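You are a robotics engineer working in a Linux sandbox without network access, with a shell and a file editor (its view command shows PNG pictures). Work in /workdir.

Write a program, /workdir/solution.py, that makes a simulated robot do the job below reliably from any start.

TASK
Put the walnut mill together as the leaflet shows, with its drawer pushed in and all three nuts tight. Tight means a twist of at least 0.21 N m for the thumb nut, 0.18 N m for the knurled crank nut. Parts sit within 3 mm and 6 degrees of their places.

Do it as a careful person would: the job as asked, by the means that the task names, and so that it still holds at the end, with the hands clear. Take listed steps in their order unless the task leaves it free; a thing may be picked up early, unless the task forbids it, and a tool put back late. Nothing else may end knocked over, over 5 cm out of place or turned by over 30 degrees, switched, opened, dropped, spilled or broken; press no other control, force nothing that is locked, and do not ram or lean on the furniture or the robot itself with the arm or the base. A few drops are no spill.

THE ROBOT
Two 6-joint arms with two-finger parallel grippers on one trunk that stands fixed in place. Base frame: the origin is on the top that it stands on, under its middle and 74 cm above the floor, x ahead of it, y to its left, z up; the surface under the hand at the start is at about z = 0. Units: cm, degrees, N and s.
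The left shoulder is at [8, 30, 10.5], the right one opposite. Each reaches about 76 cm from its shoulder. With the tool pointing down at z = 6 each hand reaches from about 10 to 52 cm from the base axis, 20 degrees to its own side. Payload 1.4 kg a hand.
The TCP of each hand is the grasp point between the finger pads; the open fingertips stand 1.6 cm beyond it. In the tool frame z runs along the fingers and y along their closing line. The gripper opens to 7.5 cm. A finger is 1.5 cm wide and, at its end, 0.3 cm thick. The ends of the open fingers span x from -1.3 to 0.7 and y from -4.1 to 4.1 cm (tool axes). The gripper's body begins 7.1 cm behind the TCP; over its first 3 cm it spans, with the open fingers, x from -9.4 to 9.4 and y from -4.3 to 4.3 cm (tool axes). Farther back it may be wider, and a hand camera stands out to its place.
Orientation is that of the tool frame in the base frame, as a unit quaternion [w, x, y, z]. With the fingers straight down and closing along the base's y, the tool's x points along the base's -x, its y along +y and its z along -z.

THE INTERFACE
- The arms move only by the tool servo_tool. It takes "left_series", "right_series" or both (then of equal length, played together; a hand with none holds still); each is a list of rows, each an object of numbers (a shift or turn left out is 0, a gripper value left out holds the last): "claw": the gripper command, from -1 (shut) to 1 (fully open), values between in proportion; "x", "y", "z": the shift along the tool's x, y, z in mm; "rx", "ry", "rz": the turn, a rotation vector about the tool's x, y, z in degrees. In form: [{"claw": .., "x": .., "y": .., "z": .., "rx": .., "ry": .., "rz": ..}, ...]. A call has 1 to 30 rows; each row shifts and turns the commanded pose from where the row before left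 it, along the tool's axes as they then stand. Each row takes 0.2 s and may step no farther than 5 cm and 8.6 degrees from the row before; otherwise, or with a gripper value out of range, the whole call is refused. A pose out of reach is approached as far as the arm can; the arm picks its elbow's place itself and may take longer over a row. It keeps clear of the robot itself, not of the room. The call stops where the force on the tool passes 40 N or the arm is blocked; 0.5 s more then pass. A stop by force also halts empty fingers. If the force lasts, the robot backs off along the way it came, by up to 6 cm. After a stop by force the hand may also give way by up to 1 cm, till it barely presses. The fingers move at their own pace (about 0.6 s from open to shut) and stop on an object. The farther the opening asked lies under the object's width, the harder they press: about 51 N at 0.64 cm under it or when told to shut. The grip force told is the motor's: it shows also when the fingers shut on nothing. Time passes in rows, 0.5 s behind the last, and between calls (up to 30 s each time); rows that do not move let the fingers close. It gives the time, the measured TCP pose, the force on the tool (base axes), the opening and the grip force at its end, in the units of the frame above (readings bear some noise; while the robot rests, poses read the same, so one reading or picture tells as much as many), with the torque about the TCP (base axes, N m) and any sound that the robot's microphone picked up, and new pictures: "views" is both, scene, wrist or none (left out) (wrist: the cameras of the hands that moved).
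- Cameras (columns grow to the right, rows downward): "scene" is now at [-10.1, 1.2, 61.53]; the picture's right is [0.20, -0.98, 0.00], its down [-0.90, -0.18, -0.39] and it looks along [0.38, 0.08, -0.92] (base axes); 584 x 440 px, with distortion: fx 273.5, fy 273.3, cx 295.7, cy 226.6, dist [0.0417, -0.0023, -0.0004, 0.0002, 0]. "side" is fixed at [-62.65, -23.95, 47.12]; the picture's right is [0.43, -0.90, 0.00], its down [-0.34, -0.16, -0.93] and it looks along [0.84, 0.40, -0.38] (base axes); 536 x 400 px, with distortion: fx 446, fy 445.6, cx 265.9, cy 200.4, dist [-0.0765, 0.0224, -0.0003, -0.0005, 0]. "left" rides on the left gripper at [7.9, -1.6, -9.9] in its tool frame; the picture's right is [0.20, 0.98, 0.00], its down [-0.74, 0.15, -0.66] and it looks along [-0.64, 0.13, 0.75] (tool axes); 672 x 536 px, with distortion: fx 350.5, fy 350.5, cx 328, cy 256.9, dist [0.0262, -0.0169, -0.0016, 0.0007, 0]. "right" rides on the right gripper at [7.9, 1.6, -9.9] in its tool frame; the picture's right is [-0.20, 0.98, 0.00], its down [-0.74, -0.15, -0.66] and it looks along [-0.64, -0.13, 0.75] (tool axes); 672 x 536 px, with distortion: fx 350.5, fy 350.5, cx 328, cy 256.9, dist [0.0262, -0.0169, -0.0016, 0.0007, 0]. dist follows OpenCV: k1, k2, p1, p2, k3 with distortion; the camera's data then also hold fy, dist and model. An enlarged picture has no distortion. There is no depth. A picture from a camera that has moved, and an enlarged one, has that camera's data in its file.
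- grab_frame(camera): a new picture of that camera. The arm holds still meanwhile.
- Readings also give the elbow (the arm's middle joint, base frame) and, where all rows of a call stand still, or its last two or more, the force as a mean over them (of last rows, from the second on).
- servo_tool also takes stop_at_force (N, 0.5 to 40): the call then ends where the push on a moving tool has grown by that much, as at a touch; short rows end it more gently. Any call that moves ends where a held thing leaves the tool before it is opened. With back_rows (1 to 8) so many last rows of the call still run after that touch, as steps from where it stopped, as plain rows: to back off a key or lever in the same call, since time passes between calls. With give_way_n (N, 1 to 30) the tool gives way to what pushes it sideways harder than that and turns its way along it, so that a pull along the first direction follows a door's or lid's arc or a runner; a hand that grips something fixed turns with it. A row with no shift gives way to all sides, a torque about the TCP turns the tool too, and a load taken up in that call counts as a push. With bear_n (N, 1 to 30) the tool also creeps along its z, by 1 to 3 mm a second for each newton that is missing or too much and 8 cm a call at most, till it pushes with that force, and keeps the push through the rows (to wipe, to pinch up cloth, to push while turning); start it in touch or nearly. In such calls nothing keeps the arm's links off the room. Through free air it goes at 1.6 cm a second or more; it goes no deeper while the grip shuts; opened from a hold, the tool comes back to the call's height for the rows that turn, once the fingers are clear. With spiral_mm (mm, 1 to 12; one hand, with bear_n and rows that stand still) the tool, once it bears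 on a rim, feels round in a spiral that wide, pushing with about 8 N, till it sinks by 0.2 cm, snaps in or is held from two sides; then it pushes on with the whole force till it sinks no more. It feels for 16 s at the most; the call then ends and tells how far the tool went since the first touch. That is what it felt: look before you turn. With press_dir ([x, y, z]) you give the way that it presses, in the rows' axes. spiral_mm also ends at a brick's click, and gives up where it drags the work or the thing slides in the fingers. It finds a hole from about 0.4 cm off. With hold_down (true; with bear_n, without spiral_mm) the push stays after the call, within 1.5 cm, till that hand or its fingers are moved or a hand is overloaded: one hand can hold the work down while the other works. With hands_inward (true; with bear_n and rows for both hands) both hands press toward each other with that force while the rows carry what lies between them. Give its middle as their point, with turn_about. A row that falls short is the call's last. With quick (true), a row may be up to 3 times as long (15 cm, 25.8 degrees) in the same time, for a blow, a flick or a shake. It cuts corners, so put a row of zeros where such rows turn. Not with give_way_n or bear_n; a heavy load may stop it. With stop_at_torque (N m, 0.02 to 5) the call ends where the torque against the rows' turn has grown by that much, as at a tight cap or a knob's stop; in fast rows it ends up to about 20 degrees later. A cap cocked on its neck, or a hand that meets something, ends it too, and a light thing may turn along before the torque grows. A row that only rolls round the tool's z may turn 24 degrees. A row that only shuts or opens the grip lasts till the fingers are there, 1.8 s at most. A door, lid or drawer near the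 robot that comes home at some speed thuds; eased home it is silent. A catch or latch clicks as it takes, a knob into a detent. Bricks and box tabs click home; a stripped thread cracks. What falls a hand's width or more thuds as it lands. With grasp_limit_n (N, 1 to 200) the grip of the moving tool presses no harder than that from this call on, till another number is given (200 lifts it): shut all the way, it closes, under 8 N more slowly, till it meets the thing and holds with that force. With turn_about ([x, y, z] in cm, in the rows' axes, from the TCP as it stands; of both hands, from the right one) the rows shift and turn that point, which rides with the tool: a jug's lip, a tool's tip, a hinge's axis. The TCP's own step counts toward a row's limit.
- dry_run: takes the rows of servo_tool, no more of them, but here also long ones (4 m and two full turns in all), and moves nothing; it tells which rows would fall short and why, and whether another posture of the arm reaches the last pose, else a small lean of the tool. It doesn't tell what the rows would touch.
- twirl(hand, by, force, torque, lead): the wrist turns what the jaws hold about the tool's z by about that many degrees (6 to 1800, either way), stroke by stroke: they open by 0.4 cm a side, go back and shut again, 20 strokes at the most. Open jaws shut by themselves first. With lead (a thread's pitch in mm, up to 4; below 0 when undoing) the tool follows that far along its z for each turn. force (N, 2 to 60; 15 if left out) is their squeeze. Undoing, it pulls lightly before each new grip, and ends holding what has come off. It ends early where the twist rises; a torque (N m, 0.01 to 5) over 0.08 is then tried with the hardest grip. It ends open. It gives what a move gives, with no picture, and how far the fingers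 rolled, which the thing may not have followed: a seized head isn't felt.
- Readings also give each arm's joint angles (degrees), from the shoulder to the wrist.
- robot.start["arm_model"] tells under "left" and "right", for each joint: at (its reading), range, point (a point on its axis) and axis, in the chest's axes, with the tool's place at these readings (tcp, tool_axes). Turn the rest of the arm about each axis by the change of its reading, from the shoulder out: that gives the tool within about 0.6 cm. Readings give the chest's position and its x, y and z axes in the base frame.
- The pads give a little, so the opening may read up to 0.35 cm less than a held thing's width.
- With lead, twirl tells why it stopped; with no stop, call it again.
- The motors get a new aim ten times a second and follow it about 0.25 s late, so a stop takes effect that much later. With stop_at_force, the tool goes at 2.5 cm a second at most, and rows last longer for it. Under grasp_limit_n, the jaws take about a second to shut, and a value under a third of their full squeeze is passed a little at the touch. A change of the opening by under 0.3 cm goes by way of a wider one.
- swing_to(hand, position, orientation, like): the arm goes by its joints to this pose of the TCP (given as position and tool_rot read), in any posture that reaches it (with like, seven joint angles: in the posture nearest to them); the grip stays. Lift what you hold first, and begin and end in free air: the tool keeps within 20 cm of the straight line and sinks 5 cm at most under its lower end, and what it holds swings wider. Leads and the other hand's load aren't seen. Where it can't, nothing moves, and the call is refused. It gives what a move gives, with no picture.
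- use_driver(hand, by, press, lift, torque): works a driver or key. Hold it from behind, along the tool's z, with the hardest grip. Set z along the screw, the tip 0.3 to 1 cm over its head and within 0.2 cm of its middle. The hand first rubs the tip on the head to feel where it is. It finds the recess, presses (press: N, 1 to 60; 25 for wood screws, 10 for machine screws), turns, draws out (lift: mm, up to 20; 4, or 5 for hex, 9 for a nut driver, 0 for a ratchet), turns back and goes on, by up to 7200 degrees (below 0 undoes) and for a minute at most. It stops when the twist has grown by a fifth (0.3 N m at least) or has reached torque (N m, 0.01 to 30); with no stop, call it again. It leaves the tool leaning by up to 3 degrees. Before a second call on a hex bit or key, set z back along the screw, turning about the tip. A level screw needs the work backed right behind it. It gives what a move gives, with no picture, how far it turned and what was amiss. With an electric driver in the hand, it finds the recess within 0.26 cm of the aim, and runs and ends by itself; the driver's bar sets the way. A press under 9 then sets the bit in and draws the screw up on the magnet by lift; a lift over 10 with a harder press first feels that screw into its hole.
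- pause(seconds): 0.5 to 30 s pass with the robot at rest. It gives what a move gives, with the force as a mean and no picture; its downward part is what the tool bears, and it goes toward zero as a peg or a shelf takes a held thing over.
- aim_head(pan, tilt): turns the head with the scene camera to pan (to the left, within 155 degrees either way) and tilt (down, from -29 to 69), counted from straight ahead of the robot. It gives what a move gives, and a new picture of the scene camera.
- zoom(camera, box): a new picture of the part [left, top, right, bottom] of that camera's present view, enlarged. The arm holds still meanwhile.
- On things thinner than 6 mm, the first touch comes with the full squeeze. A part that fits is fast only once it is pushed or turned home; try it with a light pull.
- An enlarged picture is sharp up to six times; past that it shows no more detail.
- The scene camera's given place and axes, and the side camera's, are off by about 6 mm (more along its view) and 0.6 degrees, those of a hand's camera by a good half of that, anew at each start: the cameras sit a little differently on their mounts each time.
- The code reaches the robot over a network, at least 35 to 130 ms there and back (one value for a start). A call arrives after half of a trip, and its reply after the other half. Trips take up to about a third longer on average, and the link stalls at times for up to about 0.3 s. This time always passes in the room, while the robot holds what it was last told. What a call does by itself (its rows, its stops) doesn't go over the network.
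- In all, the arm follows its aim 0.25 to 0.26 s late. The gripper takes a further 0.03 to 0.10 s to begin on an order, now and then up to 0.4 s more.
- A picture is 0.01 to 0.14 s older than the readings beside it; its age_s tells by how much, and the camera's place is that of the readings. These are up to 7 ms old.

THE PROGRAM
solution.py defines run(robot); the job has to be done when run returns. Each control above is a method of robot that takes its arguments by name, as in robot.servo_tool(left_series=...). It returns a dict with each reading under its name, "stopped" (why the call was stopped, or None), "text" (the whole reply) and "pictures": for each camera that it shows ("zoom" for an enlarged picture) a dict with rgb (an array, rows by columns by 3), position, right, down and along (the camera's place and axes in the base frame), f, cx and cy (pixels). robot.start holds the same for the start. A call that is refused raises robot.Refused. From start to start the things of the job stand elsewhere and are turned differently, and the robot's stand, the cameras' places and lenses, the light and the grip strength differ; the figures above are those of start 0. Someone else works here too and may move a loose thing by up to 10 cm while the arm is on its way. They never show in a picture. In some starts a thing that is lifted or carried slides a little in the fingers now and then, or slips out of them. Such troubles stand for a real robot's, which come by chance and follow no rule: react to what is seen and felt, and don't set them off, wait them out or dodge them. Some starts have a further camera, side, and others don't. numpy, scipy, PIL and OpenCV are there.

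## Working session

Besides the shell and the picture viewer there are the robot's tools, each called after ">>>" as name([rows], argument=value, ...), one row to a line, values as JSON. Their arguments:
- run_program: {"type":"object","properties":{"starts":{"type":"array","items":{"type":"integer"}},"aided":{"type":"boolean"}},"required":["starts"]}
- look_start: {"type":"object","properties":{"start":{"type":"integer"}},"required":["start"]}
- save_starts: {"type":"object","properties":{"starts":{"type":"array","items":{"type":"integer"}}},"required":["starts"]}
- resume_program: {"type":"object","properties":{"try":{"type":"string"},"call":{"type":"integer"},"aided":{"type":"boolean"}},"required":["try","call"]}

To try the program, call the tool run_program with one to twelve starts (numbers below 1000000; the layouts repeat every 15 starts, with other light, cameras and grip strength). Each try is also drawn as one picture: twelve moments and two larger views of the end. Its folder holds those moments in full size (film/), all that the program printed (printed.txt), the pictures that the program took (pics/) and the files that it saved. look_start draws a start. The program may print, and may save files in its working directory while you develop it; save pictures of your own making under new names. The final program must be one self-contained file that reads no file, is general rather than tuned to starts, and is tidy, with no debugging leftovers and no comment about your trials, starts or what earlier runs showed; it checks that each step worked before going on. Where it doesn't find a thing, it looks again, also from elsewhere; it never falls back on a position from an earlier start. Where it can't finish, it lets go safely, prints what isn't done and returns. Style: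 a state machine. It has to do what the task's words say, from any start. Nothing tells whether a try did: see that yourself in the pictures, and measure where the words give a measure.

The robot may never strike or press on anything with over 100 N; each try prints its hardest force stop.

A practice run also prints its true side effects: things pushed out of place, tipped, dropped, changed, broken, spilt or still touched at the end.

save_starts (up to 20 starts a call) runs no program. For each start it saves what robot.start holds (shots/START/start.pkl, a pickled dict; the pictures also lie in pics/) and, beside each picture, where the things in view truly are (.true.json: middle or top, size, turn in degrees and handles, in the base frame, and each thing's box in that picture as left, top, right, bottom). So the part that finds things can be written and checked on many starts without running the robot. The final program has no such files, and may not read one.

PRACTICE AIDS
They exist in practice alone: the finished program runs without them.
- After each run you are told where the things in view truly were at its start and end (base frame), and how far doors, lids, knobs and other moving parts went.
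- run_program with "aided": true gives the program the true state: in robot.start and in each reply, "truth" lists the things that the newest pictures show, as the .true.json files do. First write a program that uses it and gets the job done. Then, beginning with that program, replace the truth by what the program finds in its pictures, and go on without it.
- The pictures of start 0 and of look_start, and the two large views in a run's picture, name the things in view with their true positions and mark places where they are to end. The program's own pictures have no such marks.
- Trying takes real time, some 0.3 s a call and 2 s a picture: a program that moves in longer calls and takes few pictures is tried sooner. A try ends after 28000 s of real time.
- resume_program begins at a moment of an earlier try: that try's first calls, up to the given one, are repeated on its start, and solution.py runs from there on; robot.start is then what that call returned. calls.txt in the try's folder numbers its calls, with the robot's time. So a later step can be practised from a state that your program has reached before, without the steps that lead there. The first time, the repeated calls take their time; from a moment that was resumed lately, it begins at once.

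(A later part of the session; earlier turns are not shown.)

```bash
cd /workdir; cat src/s80_job.py
```

```text
# ----------------------------------------------------------------------------
# The job, as a state machine. Each state returns the next one.
# ----------------------------------------------------------------------------

SETBACKS_PER_STEP, MOVES_PER_STEP, MISSES_PER_FIT, LOOKS_PER_SEARCH = 8, 24, 9, 10
TWIST_MARGIN, MOST_NUDGE = 1.7, 4.6


class Job(Worker):
    """done counts the finished steps; fitted is the present step's part, once it is on the mill."""

    def __init__(self, robot):
        super().__init__(robot)
        self.done = self.setbacks = self.moves = self.looks = 0
        self.plan = self.fitted = self.looked_from = self.unseen = None
        self.goal, self.nudged = Frame(self.table), 0.0

    @property
    def step(self):
        return STEPS[self.done]

    @property
    def seat(self):
        return self.part(self.step.holder).world @ self.step.seat

    @property
    def way(self):
        return self.mill.world[:3, :3] @ self.step.way

    @property
    def loose_parts(self):
        return [part for part in self.parts if part.found and part.parent is self.table and part.kind.pinches]

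    def enter(self, state):
        try:
            return state()
        except Exception as trouble:
            print(f"{state.__name__}: {trouble}")
            self.setbacks += 1
            for arm in self.arms.values():
                self.room.shun(arm)
            if state == self.give_up:
                return self.report
            return self.recover if self.setbacks <= SETBACKS_PER_STEP + 3 else self.give_up

    def work(self, state):
        while state:
            state = self.enter(state)

    # Finding things.

    def prepare(self):
        for arm in self.arms.values():
            self.calibrate(arm)
            raised = vec(arm.posture[0], -25, 80, 70, 0, 0)
            arm.move(*forward(arm.side, np.linspace(arm.posture, raised, 20)[1:]), step=4.5)
        self.chart()
        self.seek(self.scene.panorama())
        self.calibrate_head()
        self.chart()
        return self.survey

    def survey(self):
        """Looks over the table from the head, and finds anew each part that is not where it was."""
        for arm in self.arms.values():
            self.park(arm)
        crank = self.part("crank")
        if crank.parent is self.mill:
            self.recognise(crank, self.resting_poses(CRANK_STEP, [0.0]))
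        self.turn_head(0)
        picture = self.scene.panorama()
        for part in self.parts:
            if part.found and part.parent is self.table and self.in_view(picture, part):
                part.found = (len(part.missed_at) < 2 or part.middle[2] > 8) and self.pin([picture], part)
        self.unseen = ground_near(list(ROOT.values()), 60) & ~self.seek(picture)
        self.looks = 0
        if isinstance(self.plan, Carry) and self.plan.final and not self.plan.part.found:
            heights = [self.step.short] + [gate.start for gate in self.step.gates]
            self.plan.part.found = self.recognise(self.plan.part, self.resting_poses(self.step, heights))
        return self.search

    def resting_poses(self, step, heights):
        """Where a step's part may have come to rest on its way to the seat."""
        seat, way = self.part(step.holder).world @ step.seat, self.mill.world[:3, :3] @ step.way
        return [moved(seat @ rot_z(angle) @ step.droop, height * way)
                for angle in range(0, 360, 15 if step.name == "crank" else 360) for height in heights]

    def search(self):
        """Looks for what is still missing: with the head turned, then with a hand's camera behind things."""
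        blind = self.unseen & self.top
        blind[blind] = np.min([body.distance(GROUND[blind] + UP) for body in self.occluders], 0) > 1.5
        if not self.missing or not blind.any() or self.looks == LOOKS_PER_SEARCH:
            for arm in self.arms.values():
                self.park(arm)
            self.chart()
            demand(self.mill.found, "the mill is not to be seen")
            return self.choose
        self.looks += 1
        if self.looks <= 2:
            self.turn_head(HEAD_SWEEP * (-1) ** self.looks)
            self.unseen &= ~self.seek(self.scene.panorama())
            return self.search
        likely = ndimage.gaussian_filter(1.0 * blind, 4) * blind * np.exp(-np.linalg.norm(GROUND - self.mill.place, axis=2) / 25)
        spot = GROUND.reshape(-1, 3)[likely.argmax()]
        self.unseen &= ~ground_near([spot], 4)
        for arm in sorted(self.arms.values(), key=lambda arm: norm(ROOT[arm.side] - spot)):
            self.park(self.partner(arm))
            if self.go_and_look(arm, spot + UP, 4.0, rise=(35, 80), screens=self.furniture):
                picture = arm.camera.whole()
                self.match([picture], [])
                self.unseen &= ~(self.seek(picture) & ground_near([spot], 30))
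                break
        return self.search

    # Deciding what to do.

    def choose(self):
        if self.done == len(STEPS) or self.moves == MOVES_PER_STEP:
            return self.withdraw
        for part in filter(self.sits_right, self.parts):
            self.fitted = part if part.parent is self.mill else part.put(self.mill).loosen(0.15, 1.5)
        if self.fitted and not self.step.screwed and (self.fitted.place - self.seat[:3, 3]) @ self.way < self.step.within:
            return self.advance
        self.moves += 1
        demand(self.candidates, f"no {self.step.name} is to be seen")
        self.plan = self.room.with_least_slack(self.plan_making_room)
        if self.plan:
            return self.nudge
        self.plan = self.room.with_least_slack(lambda: self.plan_step() or self.plan_clearing())
        demand(self.plan, f"the hands find no way to fit the {self.step.name}")
        return {Carry: self.fetch, Push: self.push, Strokes: self.screw}[type(self.plan)]

    def sits_right(self, part):
        """Whether a part is straight on the present step's seat, or as near as the hand was to bring it."""
        step = self.step
        return part.found and part.kind.name == step.name and step.holds(inverse(self.seat) @ part.world, 1.5 * step.short + 0.3)

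    @property
    def candidates(self):
        return [self.fitted] if self.fitted else [part for part in self.loose_parts if part.kind.name == self.step.name]

    @property
    def lane(self):
        """Points on the present step's part, all along its way to the seat."""
        poses = np.array(self.step.moves(self.mill.world, SWAYS[0])) @ self.seat
        return apply(poses, KINDS[self.step.name].shape.skin).reshape(-1, 3)

    def plan_making_room(self):
        """A nudge of the mill, if something that cannot be taken away is in the drawer's way."""
        if self.fitted or self.step.way[2] or self.room.distance(self.lane, [self.mill, *self.loose_parts]).min() > LANE_ROOM:
            return None
        return plan_nudge(self.room, self.mill, self.lane, self.loose_parts, MOST_NUDGE - self.nudged)

    def plan_step(self):
        """The best plan for what the present step needs next."""
        room, step, fitted, seat = self.room, self.step, self.fitted, self.seat[:3, 3]
        if not fitted:
            return cheapest(map(self.plan_fitting, self.candidates))
        if not step.screwed:
            stroke = self.way * ((seat - fitted.place) @ self.way)
            pushes = (Push(room, fitted, apply(fitted.world, DRAWER_KNOB), share * stroke) for share in (1.0, 0.67, 0.33))
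            return next((push for push in pushes if np.isfinite(push.cost)), None)
        if step.name == "thumb nut":
            return cheapest(Strokes(room, arm, fitted, seat) for arm in self.arms.values())
        return plan_counterhold(room, self.part("crank"), fitted, seat)

    def plan_fitting(self, part):
        seats = list(self.seats_for(part))
        if not seats or any(other is not part and other.distance(self.lane).min() < 1.0 for other in self.loose_parts):
            return None
        ways_in = [(sway, self.step.moves(self.mill.world, sway)) for sway in SWAYS]
        return plan_carry(self.room, part, seats, ways_in if self.step.way[2] else ways_in[:1], self.lift_of(part))

    def lift_of(self, part):
        """The moves that bring a part clear of where it lies."""
        on_mill = part.middle[2] > 8
        return [shift(z=z) for z in np.linspace(0, max(self.step.hover, 5), 4)] if on_mill else LIFT

    def seats_for(self, part):
        """The part's seat; of the crank's four, those in which a hand can best hold it later."""
        if self.step.name != "crank":
            yield self.seat
            return
        plans = {}
        for angle in (0, 90, 180, 270):
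            with part.imagined(self.seat @ rot_z(angle) @ self.step.droop):
                plans[angle] = plan_counterhold(self.room, part, self.part("crank nut"), apply(self.seat, UP * 0.8))
        best = cheapest(plans.values())
        yield from (self.seat @ rot_z(angle) for angle, plan in plans.items() if plan and plan.cost < best.cost + 2.5)

    def plan_clearing(self):
        """A carry that takes away a loose part that is in the way, if that helps."""
        points = np.array([self.candidates[0].middle, self.seat[:3, 3] + self.way * self.step.hover])
        others = sorted(set(self.loose_parts) - set(self.candidates), key=lambda other: other.distance(points).min())
        for k, other in enumerate(others):
            with disregarded(others[:k + 1]):
                plan = self.plan_step()
            if plan:
                hands = apply(plan.tools, [PAD, (8, 0, -10)]).reshape(-1, 3)
                carry = plan_carry(self.room, other, keep_clear=np.vstack([points, hands, self.lane]))
                if not carry:
                    break
                with disregarded(others[:k]), other.imagined(carry.goal):
                    return self.plan_step() and carry
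        return None

    # Carrying a part.

    def fetch(self):
        carry = self.plan
        arm, part = carry.arm, carry.part
        lift = self.lift_of(part)
        self.goal.put(self.part(self.step.holder) if carry.final else self.table, carry.goal)
        self.park(self.partner(arm))
        part.missed_at.append(part.middle)
        self.reach(arm, part, carry.grip, carry.opening)
        self.grasp(arm, part, carry.width)
        part.missed_at.clear()
        arm.move(lift[-1] @ arm.hand.world)
        demand(arm.gripping and self.see(arm, part, wide=False), f"the {part.kind.name} is not in the hand")
        self.aim_at([self.goal.world])
        return self.insert if carry.final else self.set_down

    def aim_at(self, goals):
        demand(self.plan.renew(self.room, goals), f"the {self.plan.part.kind.name} sits badly in the hand")
        self.goal.put(self.goal.parent, self.plan.goal)

    def set_down(self):
        carry = self.plan
        arm, part = carry.arm, carry.part
        self.travel(arm, carry.tool_for(LIFT[-1] @ self.goal.world))
        for height in (1.5, 0.2):
            self.see(arm, part, wide=height > 1)
            demand(arm.gripping, f"the {part.kind.name} is not in the hand")
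            arm.move(carry.tool_for(moved(self.goal.world, UP * height)))
        arm.press(carry.tool_for(moved(self.goal.world, UP * -0.3)))
        self.let_go(arm, carry.release)
        self.doubt(part.put(self.table, self.goal.world), 0.3, 3)
        demand(self.see(arm, part, wide=False), f"the {part.kind.name} did not stay where it was put")
        return self.choose if carry.planned else self.recover

    def insert(self):
        carry, step = self.plan, self.step
        arm, part = carry.arm, carry.part
        self.travel(arm, carry.tool_for(step.moves(self.mill.world, carry.sway)[-1] @ self.goal.world))
        self.watch(self.partner(arm), (part.middle + apply(self.goal.world, part.shape.middle)) / 2, step.mouth,
                   unlike=part.middle - arm.camera.place)
        self.look_at_fit(wide=True)
        self.aim_at([self.goal.world])
        self.lower()
        self.let_go(arm, carry.release, self.mill)
        part.local = part.local @ step.droop
        self.doubt(part, 0.15, 1.5 + 0.4 * tilt_of(step.droop))
        if not (self.inspect(arm, part, part.middle, part.shape.radius) and self.sits_right(part)):
            part.put(self.table)
            raise Setback(f"the {step.name} does not sit right")
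        self.fitted = part
        return self.choose

    @property
    def way_left(self):
        return (self.plan.part.place - self.goal.place) @ self.way

    def before_seat(self, distance, guide):
        """The pose on the way to the seat, on the axis of the guiding part."""
        place = self.step.offset(self.mill.world, distance, self.plan.sway) @ self.goal.world
        if guide is not self.mill:
            axis = guide.world[:3, 2]
            place[:3, 3] = guide.place + axis * (place[2, 3] - guide.place[2]) / axis[2]
        return place

    def look_at_fit(self, wide):
        step = self.step
        guides = [self.part(gate.guide) for gate in step.gates]
        demand(self.see(self.plan.arm, self.mill, self.part(step.holder), self.plan.part, also=guides,
                        radius=step.mouth, wide=wide), f"the {step.name} or the mill is not where it was")
        self.looked_from = self.way_left

    def lower(self):
        """Brings the held part along its way, through each gate and on until it will go no farther."""
        step, misses, blocked = self.step, 0, False
        while self.way_left > step.short + min(0.25 + 0.1 * misses, 0.55 * (step.gates[-1].start - step.short)):
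            left = self.way_left
            ahead = [gate for gate in step.gates if gate.start < left + 0.18]
            if blocked:
                misses += 1
                demand(misses < MISSES_PER_FIT, f"the {step.name} does not go on")
                gate = min(step.gates, key=lambda gate: abs(gate.start - left))
                blocked = not self.pass_gate(gate._replace(start=left), misses)
            elif ahead:
                blocked = not self.pass_gate(ahead[0], 0)
            if not blocked and len(ahead) < 2:
                end = self.plan.tool_for(self.before_seat(step.short, self.part(step.gates[-1].guide)))
                self.plan.arm.press(end, moved(end, -0.4 * UP - 0.3 * self.way))
                blocked = True

    def pass_gate(self, gate, misses):
        """Lines the held part up with a gate, taps it in, and rubs where it stands on the rim. Tells whether it is in."""
        arm, part, way = self.plan.arm, self.plan.part, self.way
        aside = np.cross(way, RANDOM.normal(size=3)) * 0.04 * min(misses, 3)
        spin = rot_z(self.step.wiggle * (0, 0, 1, -1)[misses % 4])

        def mouth():
            return self.before_seat(gate.start, self.part(gate.guide))

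        def tool_at(height):
            return self.plan.tool_for(moved(mouth() @ spin, aside + height * way))

        for _ in range(4):
            far = self.way_left - gate.start > 1.4
            arm.move(tool_at(0.9 if far else gate.lead), step=0.8)
            demand(norm(arm.lag) < 2.2, f"something is in the {part.kind.name}'s way")
            if gate.play < 0.3 and (misses % 2 or self.looked_from - gate.start > (3.0 if far else 0.6 + 5 * gate.play)):
                self.look_at_fit(wide=far)
            off = inverse(mouth()) @ part.world
            if not far and norm(np.cross(off[:3, 3], self.step.way)) < 0.2 + gate.play and tilt_of(off) < 2:
                break
        self.settle(arm, tool_at(gate.lead), part.local[:3, 3], within=max(0.6 * gate.play, 0.06))
        inside = gate.start - min([0.3] + [0.55 * (gate.start - g.start) for g in self.step.gates if g.start < gate.start - 0.2])
        arm.press(tool_at(-0.55), step=0.15)
        if self.way_left > inside:
            self.rub(arm, tool_at(self.way_left - gate.start), way, self.step.wiggle)
            arm.press(tool_at(-0.8))
        return self.way_left < inside

    # Pushing and screwing.

    def nudge(self):
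        """Pushes the mill a little aside."""
        arm, mill, tools = self.plan.arm, self.mill, self.plan.tools
        grip, stroke = inverse(mill.world) @ tools[0], (tools[-1] - tools[0])[:3, 3]
        self.park(self.partner(arm))
        self.reach(arm, mill, grip, 0.0)
        self.nudged += norm(stroke)
        self.shove(arm, mill.world @ grip, stroke)
        self.draw_back(arm, stroke)
        self.doubt(mill.put(self.table, moved(mill.world, stroke)), 0.4, 2 * norm(stroke))
        return self.survey

    def draw_back(self, arm, stroke):
        arm.press(moved(arm.hand.world, -0.8 * unit(stroke)))
        self.let_go(arm, 0.0)
        arm.open(FULL_OPENING / 2)

    def push(self):
        """Pushes the drawer home."""
        arm, drawer, tools = self.plan.arm, self.fitted, self.plan.tools
        planned = inverse(drawer.world)
        self.park(self.partner(arm))
        self.reach(arm, drawer, planned @ tools[0], 0.0)
        tools = drawer.world @ planned @ tools
        arm.press(*tools, moved(tools[-1], -(PUSH_GAP + 1.0) * self.way), step=0.35)
        stroke = (tools[-1] - tools[0])[:3, 3]
        self.draw_back(arm, stroke)
        drawer.put(self.mill, moved(drawer.world, stroke)).loosen((0.1, 0.15 * norm(stroke), 0.05), (0.3, 0.3, 1.0))
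        return self.check_drawer

    def check_drawer(self):
        drawer = self.part("drawer").loosen((0.03, 0.15, 0.01), 0.1)
        demand(self.inspect(self.plan.arm, drawer, apply(drawer.world, DRAWER_KNOB), 4.0), "the drawer does not show")
        return self.choose

    def screw(self):
        strokes, nut, step = self.plan, self.fitted, self.step
        arm, partner = strokes.arm, self.partner(strokes.arm)
        if strokes.counterhold is None:
            self.park(partner)
        else:
            self.park(arm)
            self.hold_crank(partner, strokes.counterhold)
        self.reach(arm, nut, inverse(nut.world) @ strokes.tool(nut.place, strokes.entry), strokes.opening)
        arm.move(*strokes.arc(nut.place, strokes.entry, strokes.first))
        demand(self.see(arm, self.mill, nut, radius=4, wide=False), f"the {step.name} is not where it was")
        seat = vec(*nut.place[:2], self.seat[2, 3])
        turned = THREAD * np.clip(1.05 - (nut.place - seat)[2] / step.short, 0, 1)
        if abs(turned - nut.turned) > THREAD / 4:
            nut.turned = turned
        self.run_down(strokes, nut, seat, step.short)
        tight = not step.twist or self.tighten(strokes, nut, seat, TWIST_MARGIN * step.twist)
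        arm.relax(strokes.opening)
        arm.move(*strokes.arc(seat + 0.3 * UP, strokes.azimuth, strokes.entry))
        self.let_go(arm, strokes.opening)
        if strokes.counterhold is not None:
            self.let_go(partner, KNOB_OPENING)
        nut.put(self.mill, self.seat).loosen((0.05, 0.05, 0.3), 1.0)
        demand(self.inspect(arm, nut, nut.middle, 2.0), f"the {step.name} does not show")
        demand(tight and step.holds(inverse(self.seat) @ nut.world, 0.25), f"the {step.name} is not home")
        return self.advance

    def hold_crank(self, arm, grip):
        """Takes the crank by its knob and lifts it level."""
        crank = self.part("crank")
        self.reach(arm, crank, grip, KNOB_OPENING)
        self.grasp(arm, crank, KNOB_WIDTH)
        for _ in range(3):
            tool = levelled(crank, self.seat[:3, 3]) @ inverse(crank.local)
            arm.move(tool, step=0.4)
            self.settle(arm, tool)
            seen = self.see(arm, self.mill, crank, wide=False)
            if not seen or tilt_of(crank.world) < 1.5:
                break
        arm.held = None
        crank.put(self.mill).loosen(0.05, 1.0)
        demand(seen, "the crank does not show")

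    def advance(self):
        self.done += 1
        self.setbacks, self.moves, self.fitted = 0, 0, None
        return self.check_drawer if self.done == len(STEPS) - 1 else self.choose

    # Getting out of trouble, and ending.

    def recover(self):
        """Frees both hands, then has a new look at everything."""
        for arm in sorted(self.arms.values(), key=lambda arm: arm.held is not None):
            if arm.held and isinstance(self.plan, Carry):
                return self.unload
            if self.room.clearance(arm, arm.posture[None], arm.width).min() < 2.5:
                self.let_go(arm, min(arm.width + 1.5, FULL_OPENING))
        return self.survey if self.setbacks <= SETBACKS_PER_STEP else self.withdraw

    def unload(self):
        """Takes the held part away from the mill and finds it a spot on the table."""
        carry, step = self.plan, self.step
        arm, part = carry.arm, carry.part
        arm.relax()
        if not arm.gripping:
            part.found = False
            self.let_go(arm, min(arm.width + 2, FULL_OPENING))
            return self.recover
        self.see(arm, part)
        if carry.final and norm(part.place - self.goal.place) < step.hover:
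            out = moved(arm.hand.world, self.way * (step.hover - self.way_left))
            arm.move(out, moved(out, 2 * UP), step=0.4)
        carry.sway, carry.planned, carry.moves = None, False, LIFT
        self.park(self.partner(arm))
        for rests in (part.kind.rests[:1], part.kind.rests):
            for spot in free_spots(self.room, part):
                places = lying_poses(self.room, part, spot, rests)
                if places and carry.renew(self.room, places):
                    self.goal.put(self.table, carry.goal)
                    return self.set_down
        raise Setback(f"there is no spot for the {part.kind.name}")

    def give_up(self):
        """Lowers what a hand still holds until something bears it, and lets go."""
        for arm in self.arms.values():
            while arm.held and arm.held.corners[:, 2].min() > 0 and arm.move(moved(arm.hand.world, -UP), within=0):
                pass
            self.let_go(arm, min(arm.width + 1.5, FULL_OPENING))
        return self.report

    def withdraw(self):
        for arm in self.arms.values():
            self.park(arm)
        return self.report

    def report(self):
        if self.done < len(STEPS):
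            print("Not done:", ", ".join(step.task for step in STEPS[self.done:]))
        else:
            print("The mill is put together.")


def run(robot):
    job = Job(robot)
    job.work(job.prepare)
```

```bash
cd /workdir; cat src/s60_find.py src/s47_steps.py hooks.py
```

```text
# ----------------------------------------------------------------------------
# Finding the parts, and whatever else stands on the table.
# ----------------------------------------------------------------------------

# Brightness, redness and blueness against the table's, as logarithms: their middles and their half ranges.
COLOURS = {
    "bare table": ((0, 0, 0), (0.13, 0.035, 0.05)), "table": ((-0.15, 0.01, -0.01), (0.8, 0.07, 0.085)),
    "green": ((-0.7, -0.32, -0.02), (0.9, 0.24, 0.16)), "mahogany": ((-0.9, 0.32, -0.12), (1.0, 0.2, 0.25)),
    "pine": ((-0.35, 0.2, -0.26), (0.9, 0.12, 0.2)), "brass": ((-0.6, 0.22, -0.7), (1.1, 0.2, 0.42)),
    "steel": ((-0.25, -0.035, 0.125), (1.0, 0.07, 0.1)), "black": ((-1.3, -0.04, 0.14), (0.8, 0.09, 0.18)),
    "cream": ((-0.25, 0.01, -0.04), (0.8, 0.07, 0.1)), "paper": ((0.1, -0.02, 0.1), (0.7, 0.07, 0.09))}
FULL_CIRCLE = np.array([heading(angle) for angle in range(0, 360, 30)])
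FOUND = 0.7

Sighting = namedtuple("Sighting", "merit pose middle fit")


def hull_of(points):
    """The ground cells within the convex hull of some points."""
    inside = np.zeros(GRID_CELLS[:2], np.uint8)
    cv2.fillConvexPoly(inside, cv2.convexHull(np.round(points - GRID_LOW)[:, 1::-1].astype(np.int32)), 1)
    return inside > 0


def ground_near(points, radius):
    """The ground cells under balls round some points."""
    return (cdist(GROUND[..., :2].reshape(-1, 2), np.array(points)[:, :2]) < radius).any(1).reshape(GRID_CELLS[:2])


def table_top(votes):
    """The convex stretch of ground cells that were mostly seen as table (positive) and not as something else (negative)."""
    pieces = ndimage.label(ndimage.binary_opening(votes > 0, iterations=2))[0]
    sizes = np.bincount(pieces.ravel(), minlength=2)[1:]
    top = pieces == 1 + sizes.argmax()
    top = hull_of(np.vstack([GROUND[top], *ROOT.values()]))
    for piece in 1 + np.flatnonzero(sizes > 60):
        wider = hull_of(GROUND[top | (pieces == piece)])
        added = np.sign(votes[wider & ~top])
        if added.sum() > 0.4 * abs(added).sum():
            top = wider
    return top


class Scan:
    """A picture sorted by colour against the table, whose own colour is taken from some points on it."""

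    def __init__(self, picture, table_points, known):
        self.picture, self.known = picture, []
        self.covered = picture.masked[::2, ::2].copy()
        for body in known:
            self.cover(body)
        tints = np.log(cv2.pyrDown(picture.rgb.astype(np.float32)) + 8) @ np.float32([[0, 1, 0], [1, -1, -1], [0, 0, 1]])
        shown = table_points[self.sees(table_points)]
        table = usual = np.median(self.at(tints, shown) if len(shown) > 20 else tints.reshape(-1, 3), 0)
        coarse = cv2.resize(tints, (146, 110), interpolation=cv2.INTER_AREA)
        for _ in range(3):
            weight = np.exp(-0.5 * (((coarse - table) / (0.4, 0.025, 0.03)) ** 2).sum(2, keepdims=True))
            sums = cv2.GaussianBlur(np.dstack([weight * coarse, weight]), (0, 0), 6)
            table = (sums[..., :3] + 0.02 * usual) / (sums[..., 3:] + 0.02)
        self.tints = tints - cv2.resize(table.astype(np.float32), tints.shape[1::-1])

    def cover(self, body):
        """Leaves a known body out of the search."""
        self.known.append(body)
        for lump in body.shape.lumps:
            pixels, depth = self.picture.project(apply(body.world, lump))
            if depth.min() > 1:
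                outline = cv2.convexHull(np.clip(pixels / 2, -9000, 9000).astype(np.int32))
                cv2.fillConvexPoly(self.covered, outline, 1)
                cv2.polylines(self.covered, [outline], True, 1, 4)

    def under(self, image, pixels):
        column, row = np.moveaxis(np.clip(pixels, 0, self.picture.size - 2) / 2 + 0.5, -1, 0)
        return image[row.astype(int), column.astype(int)]

    def at(self, image, points):
        return self.under(image, self.picture.project(points)[0])

    def sees(self, points):
        return self.picture.shows(self.picture.project(points)[0]) & (self.at(self.covered, points) == 0)

    def coloured(self, *names):
        return np.any([(((self.tints - np.float32(middle)) / np.float32(span)) ** 2).sum(2) < 1
                       for middle, span in map(COLOURS.get, names)], 0) & (self.covered == 0)

    def clutter(self, most):
        """How high an unknown thing that stands on each ground cell may be."""
        table, seen = self.coloured("table"), self.sees(GROUND)
        feet = ndimage.binary_opening(seen & ~self.at(table, GROUND), np.ones((3, 3)))
        feet = ndimage.binary_dilation(feet, iterations=3, mask=~seen)
        columns = GROUND[feet][:, None] + np.outer(np.arange(1, most), UP)
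        heights = np.zeros(feet.shape)
        heights[feet] = 1 + np.cumprod(ndimage.uniform_filter1d(1.0 * self.at(table, columns), 7) < 0.9, 1).sum(1)
        return heights


class Search:
    """Looks for one part in a scan: first by its colours, then by its edges."""

    def __init__(self, scan, part):
        self.scan, self.part, self.shape = scan, part, part.shape
        self.step = float(np.clip((self.shape.high - self.shape.low).min() / 8, 0.5, 2))
        free = (scan.covered == 0) & ~scan.coloured("bare table")
        alike, table = scan.coloured(*part.kind.colours), scan.coloured("table")
        own, strange = free & alike, free & ~table & (self.shape.radius < 12)
        alike |= free & table & ("steel" in part.kind.colours)  # Steel mirrors the table.
        self.table = ndimage.binary_erosion(table & ~alike & (self.shape.radius > 8), iterations=2)
        self.inside = cv2.GaussianBlur(np.float32(np.maximum(own, 0.5 * alike) + 0.35 * scan.covered), (0, 0), 1)
        self.not_outside = cv2.GaussianBlur(np.float32(np.maximum(own, 0.8 * strange) + 0.2 * scan.covered), (0, 0), 1)

    def fill(self, poses):
        """How well the part, in each of many poses, covers a patch of its colours, and all of it."""
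        ways, picture = FULL_CIRCLE[:, :2], self.scan.picture
        pixels, depth = picture.project(apply(poses, self.shape.hull))
        margin = (0.5 + 0.04 * self.shape.radius) * picture.focal / depth[:, :1, None]
        rim = np.take_along_axis(pixels, (pixels @ ways.T).argmax(1)[..., None], 1) + margin * ways
        sides = np.roll(rim, 1, 1) - rim
        around = np.mean([self.scan.under(self.not_outside, rim + share * sides) for share in (0.2, 0.5, 0.8)], 0)
        inside = self.scan.at(self.inside, apply(poses, self.shape.core[:40])).mean(1)
        return inside - np.average(around, 1, np.linalg.norm(sides, axis=2))

    def guesses(self, rest, top, count):
        """The likeliest poses on the table top in which the part lies in one way."""
        poses = self.part.kind.lying(rest, 10)
        cells = np.mgrid[:GRID_CELLS[0] - 1:self.step, :GRID_CELLS[1] - 1:self.step, :1].reshape(3, -1)
        spots = cells.T[top[tuple(cells[:2].round().astype(int))]] + GRID_LOW
        near = apply(poses[0], self.shape.middle) + FULL_CIRCLE[::2] * np.hypot(*apply(poses[0], self.shape.core).T[:2]).min()
        spots = spots[self.scan.at(self.inside, spots[:, None] + near).max(1) > 0.55]
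        merit = np.array([self.fill(moved(np.tile(p, (len(spots), 1, 1)), spots)) for p in poses])
        for _ in range(count):
            if merit.max(initial=0) > 0.05:
                k, spot = np.unravel_index(merit.argmax(), merit.shape)
                yield moved(poses[k], spots[spot])
                similar = abs(wrap(np.arange(len(poses)) - k, len(poses))) < 5
                merit[np.ix_(similar, np.linalg.norm(spots - spots[spot], axis=1) < 1 + 0.4 * self.shape.radius)] = 0

    def rate(self, guess, *more_pictures):
        part = self.part.put(self.part.parent, guess).loosen_flat(0.1 + 0.7 * self.step, 6)
        part.loosen(0.03, 0.2, shift(*part.middle))
        if tilt_of(guess) > 10:
            part.loosen(0.15, 2.0, shift(*part.middle))
        fit = Fit([(picture, part) for picture in (self.scan.picture, *more_pictures)], self.scan.known).search(900)
        core = apply(part.world, self.shape.core[:60])
        buried = np.min([body.distance(core) for body in self.scan.known], 0) < -0.3
        merit = (fit.support() + 0.4 * self.fill(part.world[None])[0] - 0.12 * (not part.lies_as_usual)
                 - buried.mean() - 0.5 * max(0.5 - self.scan.sees(core).mean(), 0)
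                 - 1.5 * self.scan.at(self.table, apply(part.world, self.shape.skin)).mean()
                 - 0.07 * min(sum(norm(part.middle - spot) < 1.5 for spot in part.missed_at), 3))
        return Sighting(merit, part.world, part.middle, fit.undo())

    def find(self, top):
        """Fits the part to the likeliest places on the table top, and makes sure in an enlarged picture."""
        rests, reach = self.part.kind.rests, self.shape.radius
        sightings = [self.rate(guess) for rest in rests for guess in self.guesses(rest, top, 10 if rest is rests[0] else 3)]
        sightings = sorted((s for s in sightings if s.merit > FOUND - 0.15), key=lambda s: -s.merit)[:8]
        while sightings:
            middle = sightings[0].middle
            close_up = self.scan.picture.camera.close_up(middle, reach + 2)
            here = [s.pose for s in sightings if norm(s.middle - middle) < reach]
            sightings = [s for s in sightings if norm(s.middle - middle) >= reach]
            best = max((self.rate(guess, close_up) for guess in (*here, here[0] @ rot_z(180))), key=lambda s: s.merit)
            if best.merit > FOUND:
                best.fit.accept()
                self.scan.cover(self.part)
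                return True
        return False


# ----------------------------------------------------------------------------
# The leaflet's steps.
# ----------------------------------------------------------------------------


# Where a close fit begins: its distance from the seat, its play, the part that guides it, and the free way before it.
Gate = namedtuple("Gate", "start play guide lead", defaults=("base", 0.35))

# Tilts, for each cm of height, that ease an arm's reach over the mill.
SWAYS = [np.zeros(3)] + [2.7 * heading(angle) for angle in range(0, 360, 90)]


class Step:
    """A part goes to a seat on a holder, through some gates.

    mouth: how much of the fit a picture should show.
    way: from where it comes, in the mill's axes.
    short: how far from the seat the hand lets go; it is pushed or screwed from there.
    twist: what makes a nut tight; with none it is only run down.
    wiggle: how far it is turned to and fro where it does not go in.
    droop: how far it tips under its own weight until a nut holds it.
    """

    def __init__(self, verb, name, seat, mouth, *gates, holder="base", way=UP, short=0.0, twist=0.0, wiggle=1.5, droop=0.0):
        self.task, self.screwed = f"{verb} the {name}", name.endswith("nut")
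        self.name, self.holder, self.seat, self.mouth, self.gates = name, holder, seat, mouth, gates
        self.way, self.short, self.twist, self.wiggle = way, short, twist, wiggle
        self.hover, self.within = gates[0].start + 1.3, 0.12 if short else 0.6
        self.droop = shift(z=0.015 * droop) @ rot_y(droop)

    def offset(self, mill, distance, sway):
        """The move from the seat to a point of the way, tilted by a sway before the narrow gates.

        A level way runs just above its floor, and begins higher still.
        """
        free = np.clip(distance - max(gate.start for gate in self.gates if gate.play <= 0.2), 0, 4.5)
        rise = (1 - self.way[2]) * (0.27 if distance <= self.hover else 2.8)
        tilt = turned_about(turn(mill[:3, :3] @ sway * free), apply(mill, self.seat[:3, 3]))
        return moved(tilt, mill[:3, :3] @ self.way * distance + UP * rise)

    def moves(self, mill, sway):
        """The moves that the part must be free to make from its seat."""
        distances = np.linspace(self.short, self.hover, 3 + int((self.hover - self.short) / 5))
        return [self.offset(mill, distance, sway) for distance in (*distances, self.hover + 1.2)]

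    def holds(self, off, most):
        """Whether a pose, seen from the seat, is straight and on the way no farther out than so much."""
        out = off[:3, 3] @ self.way
        aside = norm(off[:3, 3] - out * self.way)
        return (-0.3 < out < most + self.droop[2, 3] and aside < 0.6 + 0.04 * self.short
                and tilt_of(off) < 6 + 4 * self.screwed + 1.2 * tilt_of(self.droop))


def drawer_step(verb):
    return Step(verb, "drawer", shift(0, -2.23, 1.52), 9.0, Gate(10.45, 0.2), way=vec(0, -1, 0), short=6.5)


def thumb_nut_step(verb, post, twist):
    return Step(verb, "thumb nut", shift(POSTS[post], 0, 17.0), 2.8, Gate(1.8, 0.08), short=0.75, twist=twist)


CRANK_STEP = Step("fit", "crank", shift(z=12.6), 6.0, Gate(2.3, 0.13, "spindle"), Gate(0.7, 0.08, "spindle"),
                  holder="spindle", wiggle=7.0, droop=14.0)
# One thumb nut alone would tip the bridge, so the first is tightened only once the second is down.
STEPS = (
    drawer_step("push in"),
    Step("fit", "burr ring", shift(z=9.8), 4.5, Gate(0.8, 0.08), wiggle=3.0),
    Step("fit", "spindle", shift(z=6.6), 8.0, Gate(5.2, 1.0), Gate(2.0, 0.15, "burr ring"), Gate(1.2, 0.06)),
    Step("fit", "hopper", shift(z=10.6), 6.0, Gate(10.9, 0.6), Gate(1.2, 0.08, "burr ring")),
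    Step("fit", "bridge", shift(z=16.0), 7.0, Gate(5.5, 0.5, "spindle"), Gate(3.9, 0.25, "spindle"),
         Gate(3.25, 0.3, "spindle"), Gate(2.9, 0.08, lead=0.1), Gate(0.68, 0.06)),
    Step("fit", "bushing", shift(z=16.0), 3.0, Gate(5.5, 0.25, "spindle"), Gate(3.9, 0.1, "spindle"),
         Gate(3.2, 0.08, "spindle"), Gate(1.0, 0.08, "bridge")),
    thumb_nut_step("run down", 0, 0.0),
    thumb_nut_step("screw on", 1, 0.21),
    thumb_nut_step("tighten", 0, 0.21),
    CRANK_STEP,
    Step("screw on", "crank nut", shift(z=20.0), 2.8, Gate(1.5, 0.08, "spindle"), short=0.6, twist=0.18),
    drawer_step("check"))

# ---- development hooks ----
import pickle,sys,os,traceback,types,re,time
exec(open('/workdir/truth.py').read())
np.set_printoptions(precision=2,suppress=True,linewidth=200)
G=globals()
STATIC={**{n:v for n,v in G.items() if isinstance(v,(Shape,Kind))},**{'K'+n:k for n,k in KINDS.items()},**{'F%d'%n:k for n,k in FINGERS.items()},**{'S%d'%n:k for n,k in enumerate(STEPS)}}
class Pk(pickle.Pickler):
    def persistent_id(s,o):
        if isinstance(o,Log): return ('robot',)
        if isinstance(o,type) and G.get(o.__name__) is o and o.__module__==Log.__module__: return ('class',o.__name__)
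        if isinstance(o,(Shape,Kind,Step)):
            for n,v in STATIC.items():
                if v is o: return ('static',n)
        if isinstance(o,np.ndarray) and o.size>200000: return ('big',)
def dump(o,f):
    with open(f,'wb') as h: Pk(h).dump(o)
def undump(f,robot=None):
    class U(pickle.Unpickler):
        def persistent_load(s,p): return robot if p[0]=='robot' else G[p[1]] if p[0]=='class' else STATIC[p[1]] if p[0]=='static' else None
    r=U(open(f,'rb')).load()
    for p in r[0].parts: p.__dict__.setdefault('missed_at',[]); p.__dict__.setdefault('turned',0.); r[0].__dict__.setdefault('nudged',0.)
    return r
def _gs(s):
    d={k:v for k,v in s.__dict__.items() if k in('focal','centre','camera','size')}
    if getattr(s,'keep',0): d['png']=cv2.imencode('.png',np.dstack([s.rgb,s.masked]),[cv2.IMWRITE_PNG_COMPRESSION,1])[1].tobytes()
    return d
def _ss(s,d):
    s.__dict__.update(d)
    if 'png' in d: a=cv2.imdecode(np.frombuffer(d['png'],np.uint8),-1); s.rgb=a[...,:3].copy(); s.masked=a[...,3].copy()
    else: s.masked=np.zeros(s.size[::-1],np.uint8)
Picture.__getstate__=_gs; Picture.__setstate__=_ss
class Log:
    n=0; f=None
    def __init__(s,robot): s.r=robot; s.start=robot.start; s.Refused=robot.Refused; s.truth=robot.start.get('truth'); s.L=[]
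    def __getattr__(s,n):
        f=getattr(s.r,n)
        def g(**k):
            Log.n+=1; r=f(**k)
            if r.get('truth'): s.truth=r['truth']
            s.L.append((Log.n,n,k,{a:b for a,b in r.items() if a!='pictures'}))
            for l in r.get('text','').split('\n'):
                if not l.startswith(('left_','right_','clock','chest','head','left joints','right joints','taken','stops so far')) and 'of its own' not in l: say('  !!',l[:300])
            return r
        return g
def say(*a):
    if Log.f: _print(Log.n,*a,file=Log.f,flush=True)
    else: _print(*a)
def wrapm(cls,name,after):
    f=getattr(cls,name)
    def g(s,*a,**k): r=f(s,*a,**k); after(s,r,*a,**k); return r
    setattr(cls,name,g)
def _sent(s,r,aims,*a,**k):
    who='<'.join(f.name for f in traceback.extract_stack()[::-1] if f.name not in('g','_sent','send'))
    o=''
    if s.held: 
        d=inverse(JOB.goal.world)@s.held.world; o=f'off {s.held.place-JOB.goal.place} rot {JOB.goal.world[:3,:3]@rotvec_of(d)}'
    say(' ','<'.join(who.split('<')[:2]),s.side[0],len(aims),'pad',s.pad,'lag',s.lag,'w',s.width,'F',np.array(s.reply[s.side+'_ft_force']),'Tz',s.reply[s.side+'_torque'][2],o)
def drawfit(P,sights,w=480):
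    k=w/P.size[0]; im=cv2.resize((255*(P.rgb[:,:,::-1]/255)**.7).astype(np.uint8),None,fx=k,fy=k,interpolation=cv2.INTER_AREA)
    for s in sights:
        if s.picture is not P: continue
        px=(P.project(apply(s.body.world,s.points))[0]+.5)*k-.5
        for (u,v),m in zip(np.clip(px,-9,9000),s.matched): cv2.circle(im,(int(u*8),int(v*8)),5,(0,255,0) if m else (0,0,255),-1,cv2.LINE_AA,3)
    return cv2.resize(im,(w,int(w*.78)))
def nameof(b): return b.kind.name if hasattr(b,'kind') else 'f'
def hook_match():
    m=Worker.match; last={}
    wrapm(Fit,'search',lambda s,r,*a: last.update(F=s,n=last.get('n',0)+1)); wrapm(Fit,'accept',lambda s,r,*a: last.update(F=s))
    def g(s,pictures,needed,*a,**k):
        tag=f'{Log.n:04d}'
        if not os.path.exists(f'look/{tag}.pkl'):
            for P in pictures: P.keep=1
            dump((s,pictures,needed,a,k),f'look/{tag}.pkl')
            for P in pictures: P.keep=0
        b=needed[-1] if needed else s.mill; w0=b.world; l0=b.local.copy(); arm=next((x for x in s.arms.values() if x.camera is pictures[-1].camera),s.arms['left']); h0=arm.pad
        last['n']=0; r=m(s,pictures,needed,*a,**k); F=last['F']
        cv2.imwrite(f'look/{tag}.jpg',np.hstack([drawfit(P,F.sights) for P in pictures]))
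        T=[t for t in (s.robot.truth or []) if TN.get(t['name'])==nameof(b)]; o=''
        if T: t=min(T,key=lambda t:norm(t['centre']-b.middle)); o=f"true-est {t['centre']-b.middle} tilt {t['tilt']}/{tilt_of(b.world):.1f}"
        say('  LOOK',r,last['n'],' '.join(f'{nameof(x)[:7]}={F.support(x):.2f}' for x in dict.fromkeys([b]+[q.body for q in F.sights]) if x is b or x is s.mill),'/'.join(f'{F.support(b,P):.1f}' for P in pictures),'dhand',arm.pad-h0,'dlocal',twist_of(inverse(l0)@b.local),o)
        return r
    Worker.match=g
def layout(): return json.load(open('/workdir/keep/truths.json'))[int(os.getcwd().split('start')[-1])%15]
def hook_find():
    R=[]; wrapm(Search,'rate',lambda s,r,g,*m: R.append((r,m)))
    f=Search.find
    def g(s,top):
        R.clear(); r=f(s,top); p=s.part; C=[(x,m) for x,m in R if m]
        e=lambda m:min([norm(t['centre']-m) for t in layout() if TN.get(t['name'],t['name'])==p.kind.name],default=-1)
        B=[max([x for x,m in C if m[0] is P],key=lambda x:x.merit) for P in dict.fromkeys(m[0] for x,m in C)]
        say('  FIND',p.kind.name,r,f'pre {max([x.merit for x,m in R if not m],default=0):.2f}',[f'{x.merit:.2f}/{x.fit.support():.2f} e{e(x.middle):.1f} T{tilt_of(x.pose):.0f}' for x in B],p.middle if r else '')
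        if r: P=C[-1][1][0]; cv2.imwrite(f'look/{Log.n:04d}_f.jpg',drawfit(P,B[-1].fit.sights))
        return r
    Search.find=g; k=Worker.seek
    def seek(s,P):
        tag=f'look/{Log.n:04d}_seek'; P.keep=1; dump((s,P),tag+'.pkl'); P.keep=0; r=k(s,P)
        S=[Sight(P,p,s.occluders) for p in s.parts if p.found]; cv2.imwrite(tag+'.jpg',drawfit(P,S,1000)); return r
    Worker.seek=seek
    def charted(s,r):
        P=s.scene.last; H=s.room.heights; a=cv2.remap(P.rgb[...,::-1],P.project(GROUND)[0].astype(np.float32),None,cv2.INTER_LINEAR); a=np.uint8(255*(a/255)**.6)
        m=(H>0)&s.top; a[H>99]//=3; a[m]=np.c_[0*H[m],255-H[m]*9,255+0*H[m]]; say('  CHART',s.room.rest['left'][[0,3]],s.room.rest['right'][[0,3]])
        cv2.imwrite(f'look/{Log.n:04d}_chart.png',cv2.resize(a[::-1,::-1],None,fx=3,fy=3,interpolation=0))
    wrapm(Camera,'whole',lambda s,r: setattr(s,'last',r)); wrapm(Worker,'chart',charted)
def truth_survey(s):
    T=json.load(open('/workdir/keep/truths.json')); t0=[t for t in s.robot.start['truth'] if 'base' in t['name']][0]
    T=min(T,key=lambda L:sum(norm(np.subtract(t['centre'],t0['centre']))+abs(t['yaw']-t0['yaw']) for t in L if 'base' in t['name']))
    if s.mill.found:
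        for a in s.arms.values(): s.park(a)
        s.scene.whole(); N=[t for t in s.robot.truth if t['name'] in TN and (t['centre'][2]<5 or 'base' in t['name'])]; say('TRUTH',[(t['name'],t['centre'],t['yaw'],t['tilt']) for t in s.robot.truth if t['name'] in TN]); used=[]
        for t in N:
            c=[p for p in s.parts if p.kind.name==TN[t['name']] and p.parent is s.table and p not in used]
            if c: p=min(c,key=lambda p:norm(p.middle-t['centre'])); used.append(p); p.put(s.table,truth_pose(t)).loosen_flat(.15,1); p.found=True
        return s.choose
    for t in T:
        if t['name'] in TN:
            p=next(p for p in s.parts if p.kind.name==TN[t['name']] and not p.found); p.put(s.table,truth_pose(t)).loosen_flat(.15,1); p.found=True
            if p.kind.name=='spindle': p.loosen(.1,1)
    s.room.set_clutter(truth_heights(T)); s.room.rest={'left':vec(20,-35,100,55,0,0),'right':vec(-20,-35,100,55,0,0)}
    for a in s.arms.values(): s.park(a)
    s.match([s.scene.whole(),s.scene.close_up(s.mill.middle,16)],[s.mill])
    return s.choose
import json
_print=print
def print(*a,**k):
    _print(*a,**k)
    if Log.f and not k:
        say('PRINT',*a)
        if sys.exc_info()[0] not in (None,Setback,KeyboardInterrupt): say('CRASH',traceback.format_exc())
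def run(robot):
    global JOB
    R=Log(robot); Log.f=open('trace.txt','w'); os.makedirs('look',exist_ok=True); os.makedirs('ck',exist_ok=True); t0=time.time()
    cv2.setNumThreads(1); CFG.update(CFG.get('by',{}).get(int(os.getcwd().split('start')[-1]),{}))
    wrapm(Arm,'send',_sent); hook_match(); hook_find()
    if CFG.get('truth'): Job.survey=truth_survey; truth_survey.__name__='survey'
    if CFG.get('resume'):
        f=CFG['resume']; JOB,name=undump(f,R); Log.n=int(re.findall(r'ck/(\d+)',f)[0]); JOB.room.set_clutter(JOB.room.heights)
    else: JOB,name=Job(R),'prepare'; JOB.done=CFG.get('first',0)
    def enter(s,state):
        name=state.__name__; dump((s,name),f'ck/{Log.n:04d}_{name}.pkl'); c=s.plan
        say('STATE',name,STEPS[min(s.done,len(STEPS)-1)].name,f't={time.time()-t0:.0f} cpu={time.process_time():.0f}',f'{c.part.kind.name} {c.arm.side} cost {c.cost:.1f} final {c.final} w {c.width} pad {apply(c.grip,PAD)} q {solve(c.arm.side,c.part.world@c.grip).round()} -> {solve(c.arm.side,c.goal@c.grip).round()}' if name=='fetch' else '')
        if name=='choose':
            while s.done in CFG.get('skip',()): s.done+=1
        if CFG.get('until') and eval(CFG['until']): raise KeyboardInterrupt
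    try:
        if CFG.get('exp'): G[CFG['exp']](JOB,R)
        else:
            e=Job.enter; Job.enter=lambda s,state:(enter(s,state),e(s,state))[1]; JOB.work(getattr(JOB,name))
    except KeyboardInterrupt: print('until',JOB.done,round(time.time()-t0))
    except Exception: say(traceback.format_exc()); print(traceback.format_exc()[-400:])
    finally: dump((JOB,'choose'),f'ck/{Log.n:04d}_end.pkl'); pickle.dump(R.L,open('log.pkl','wb'))
```

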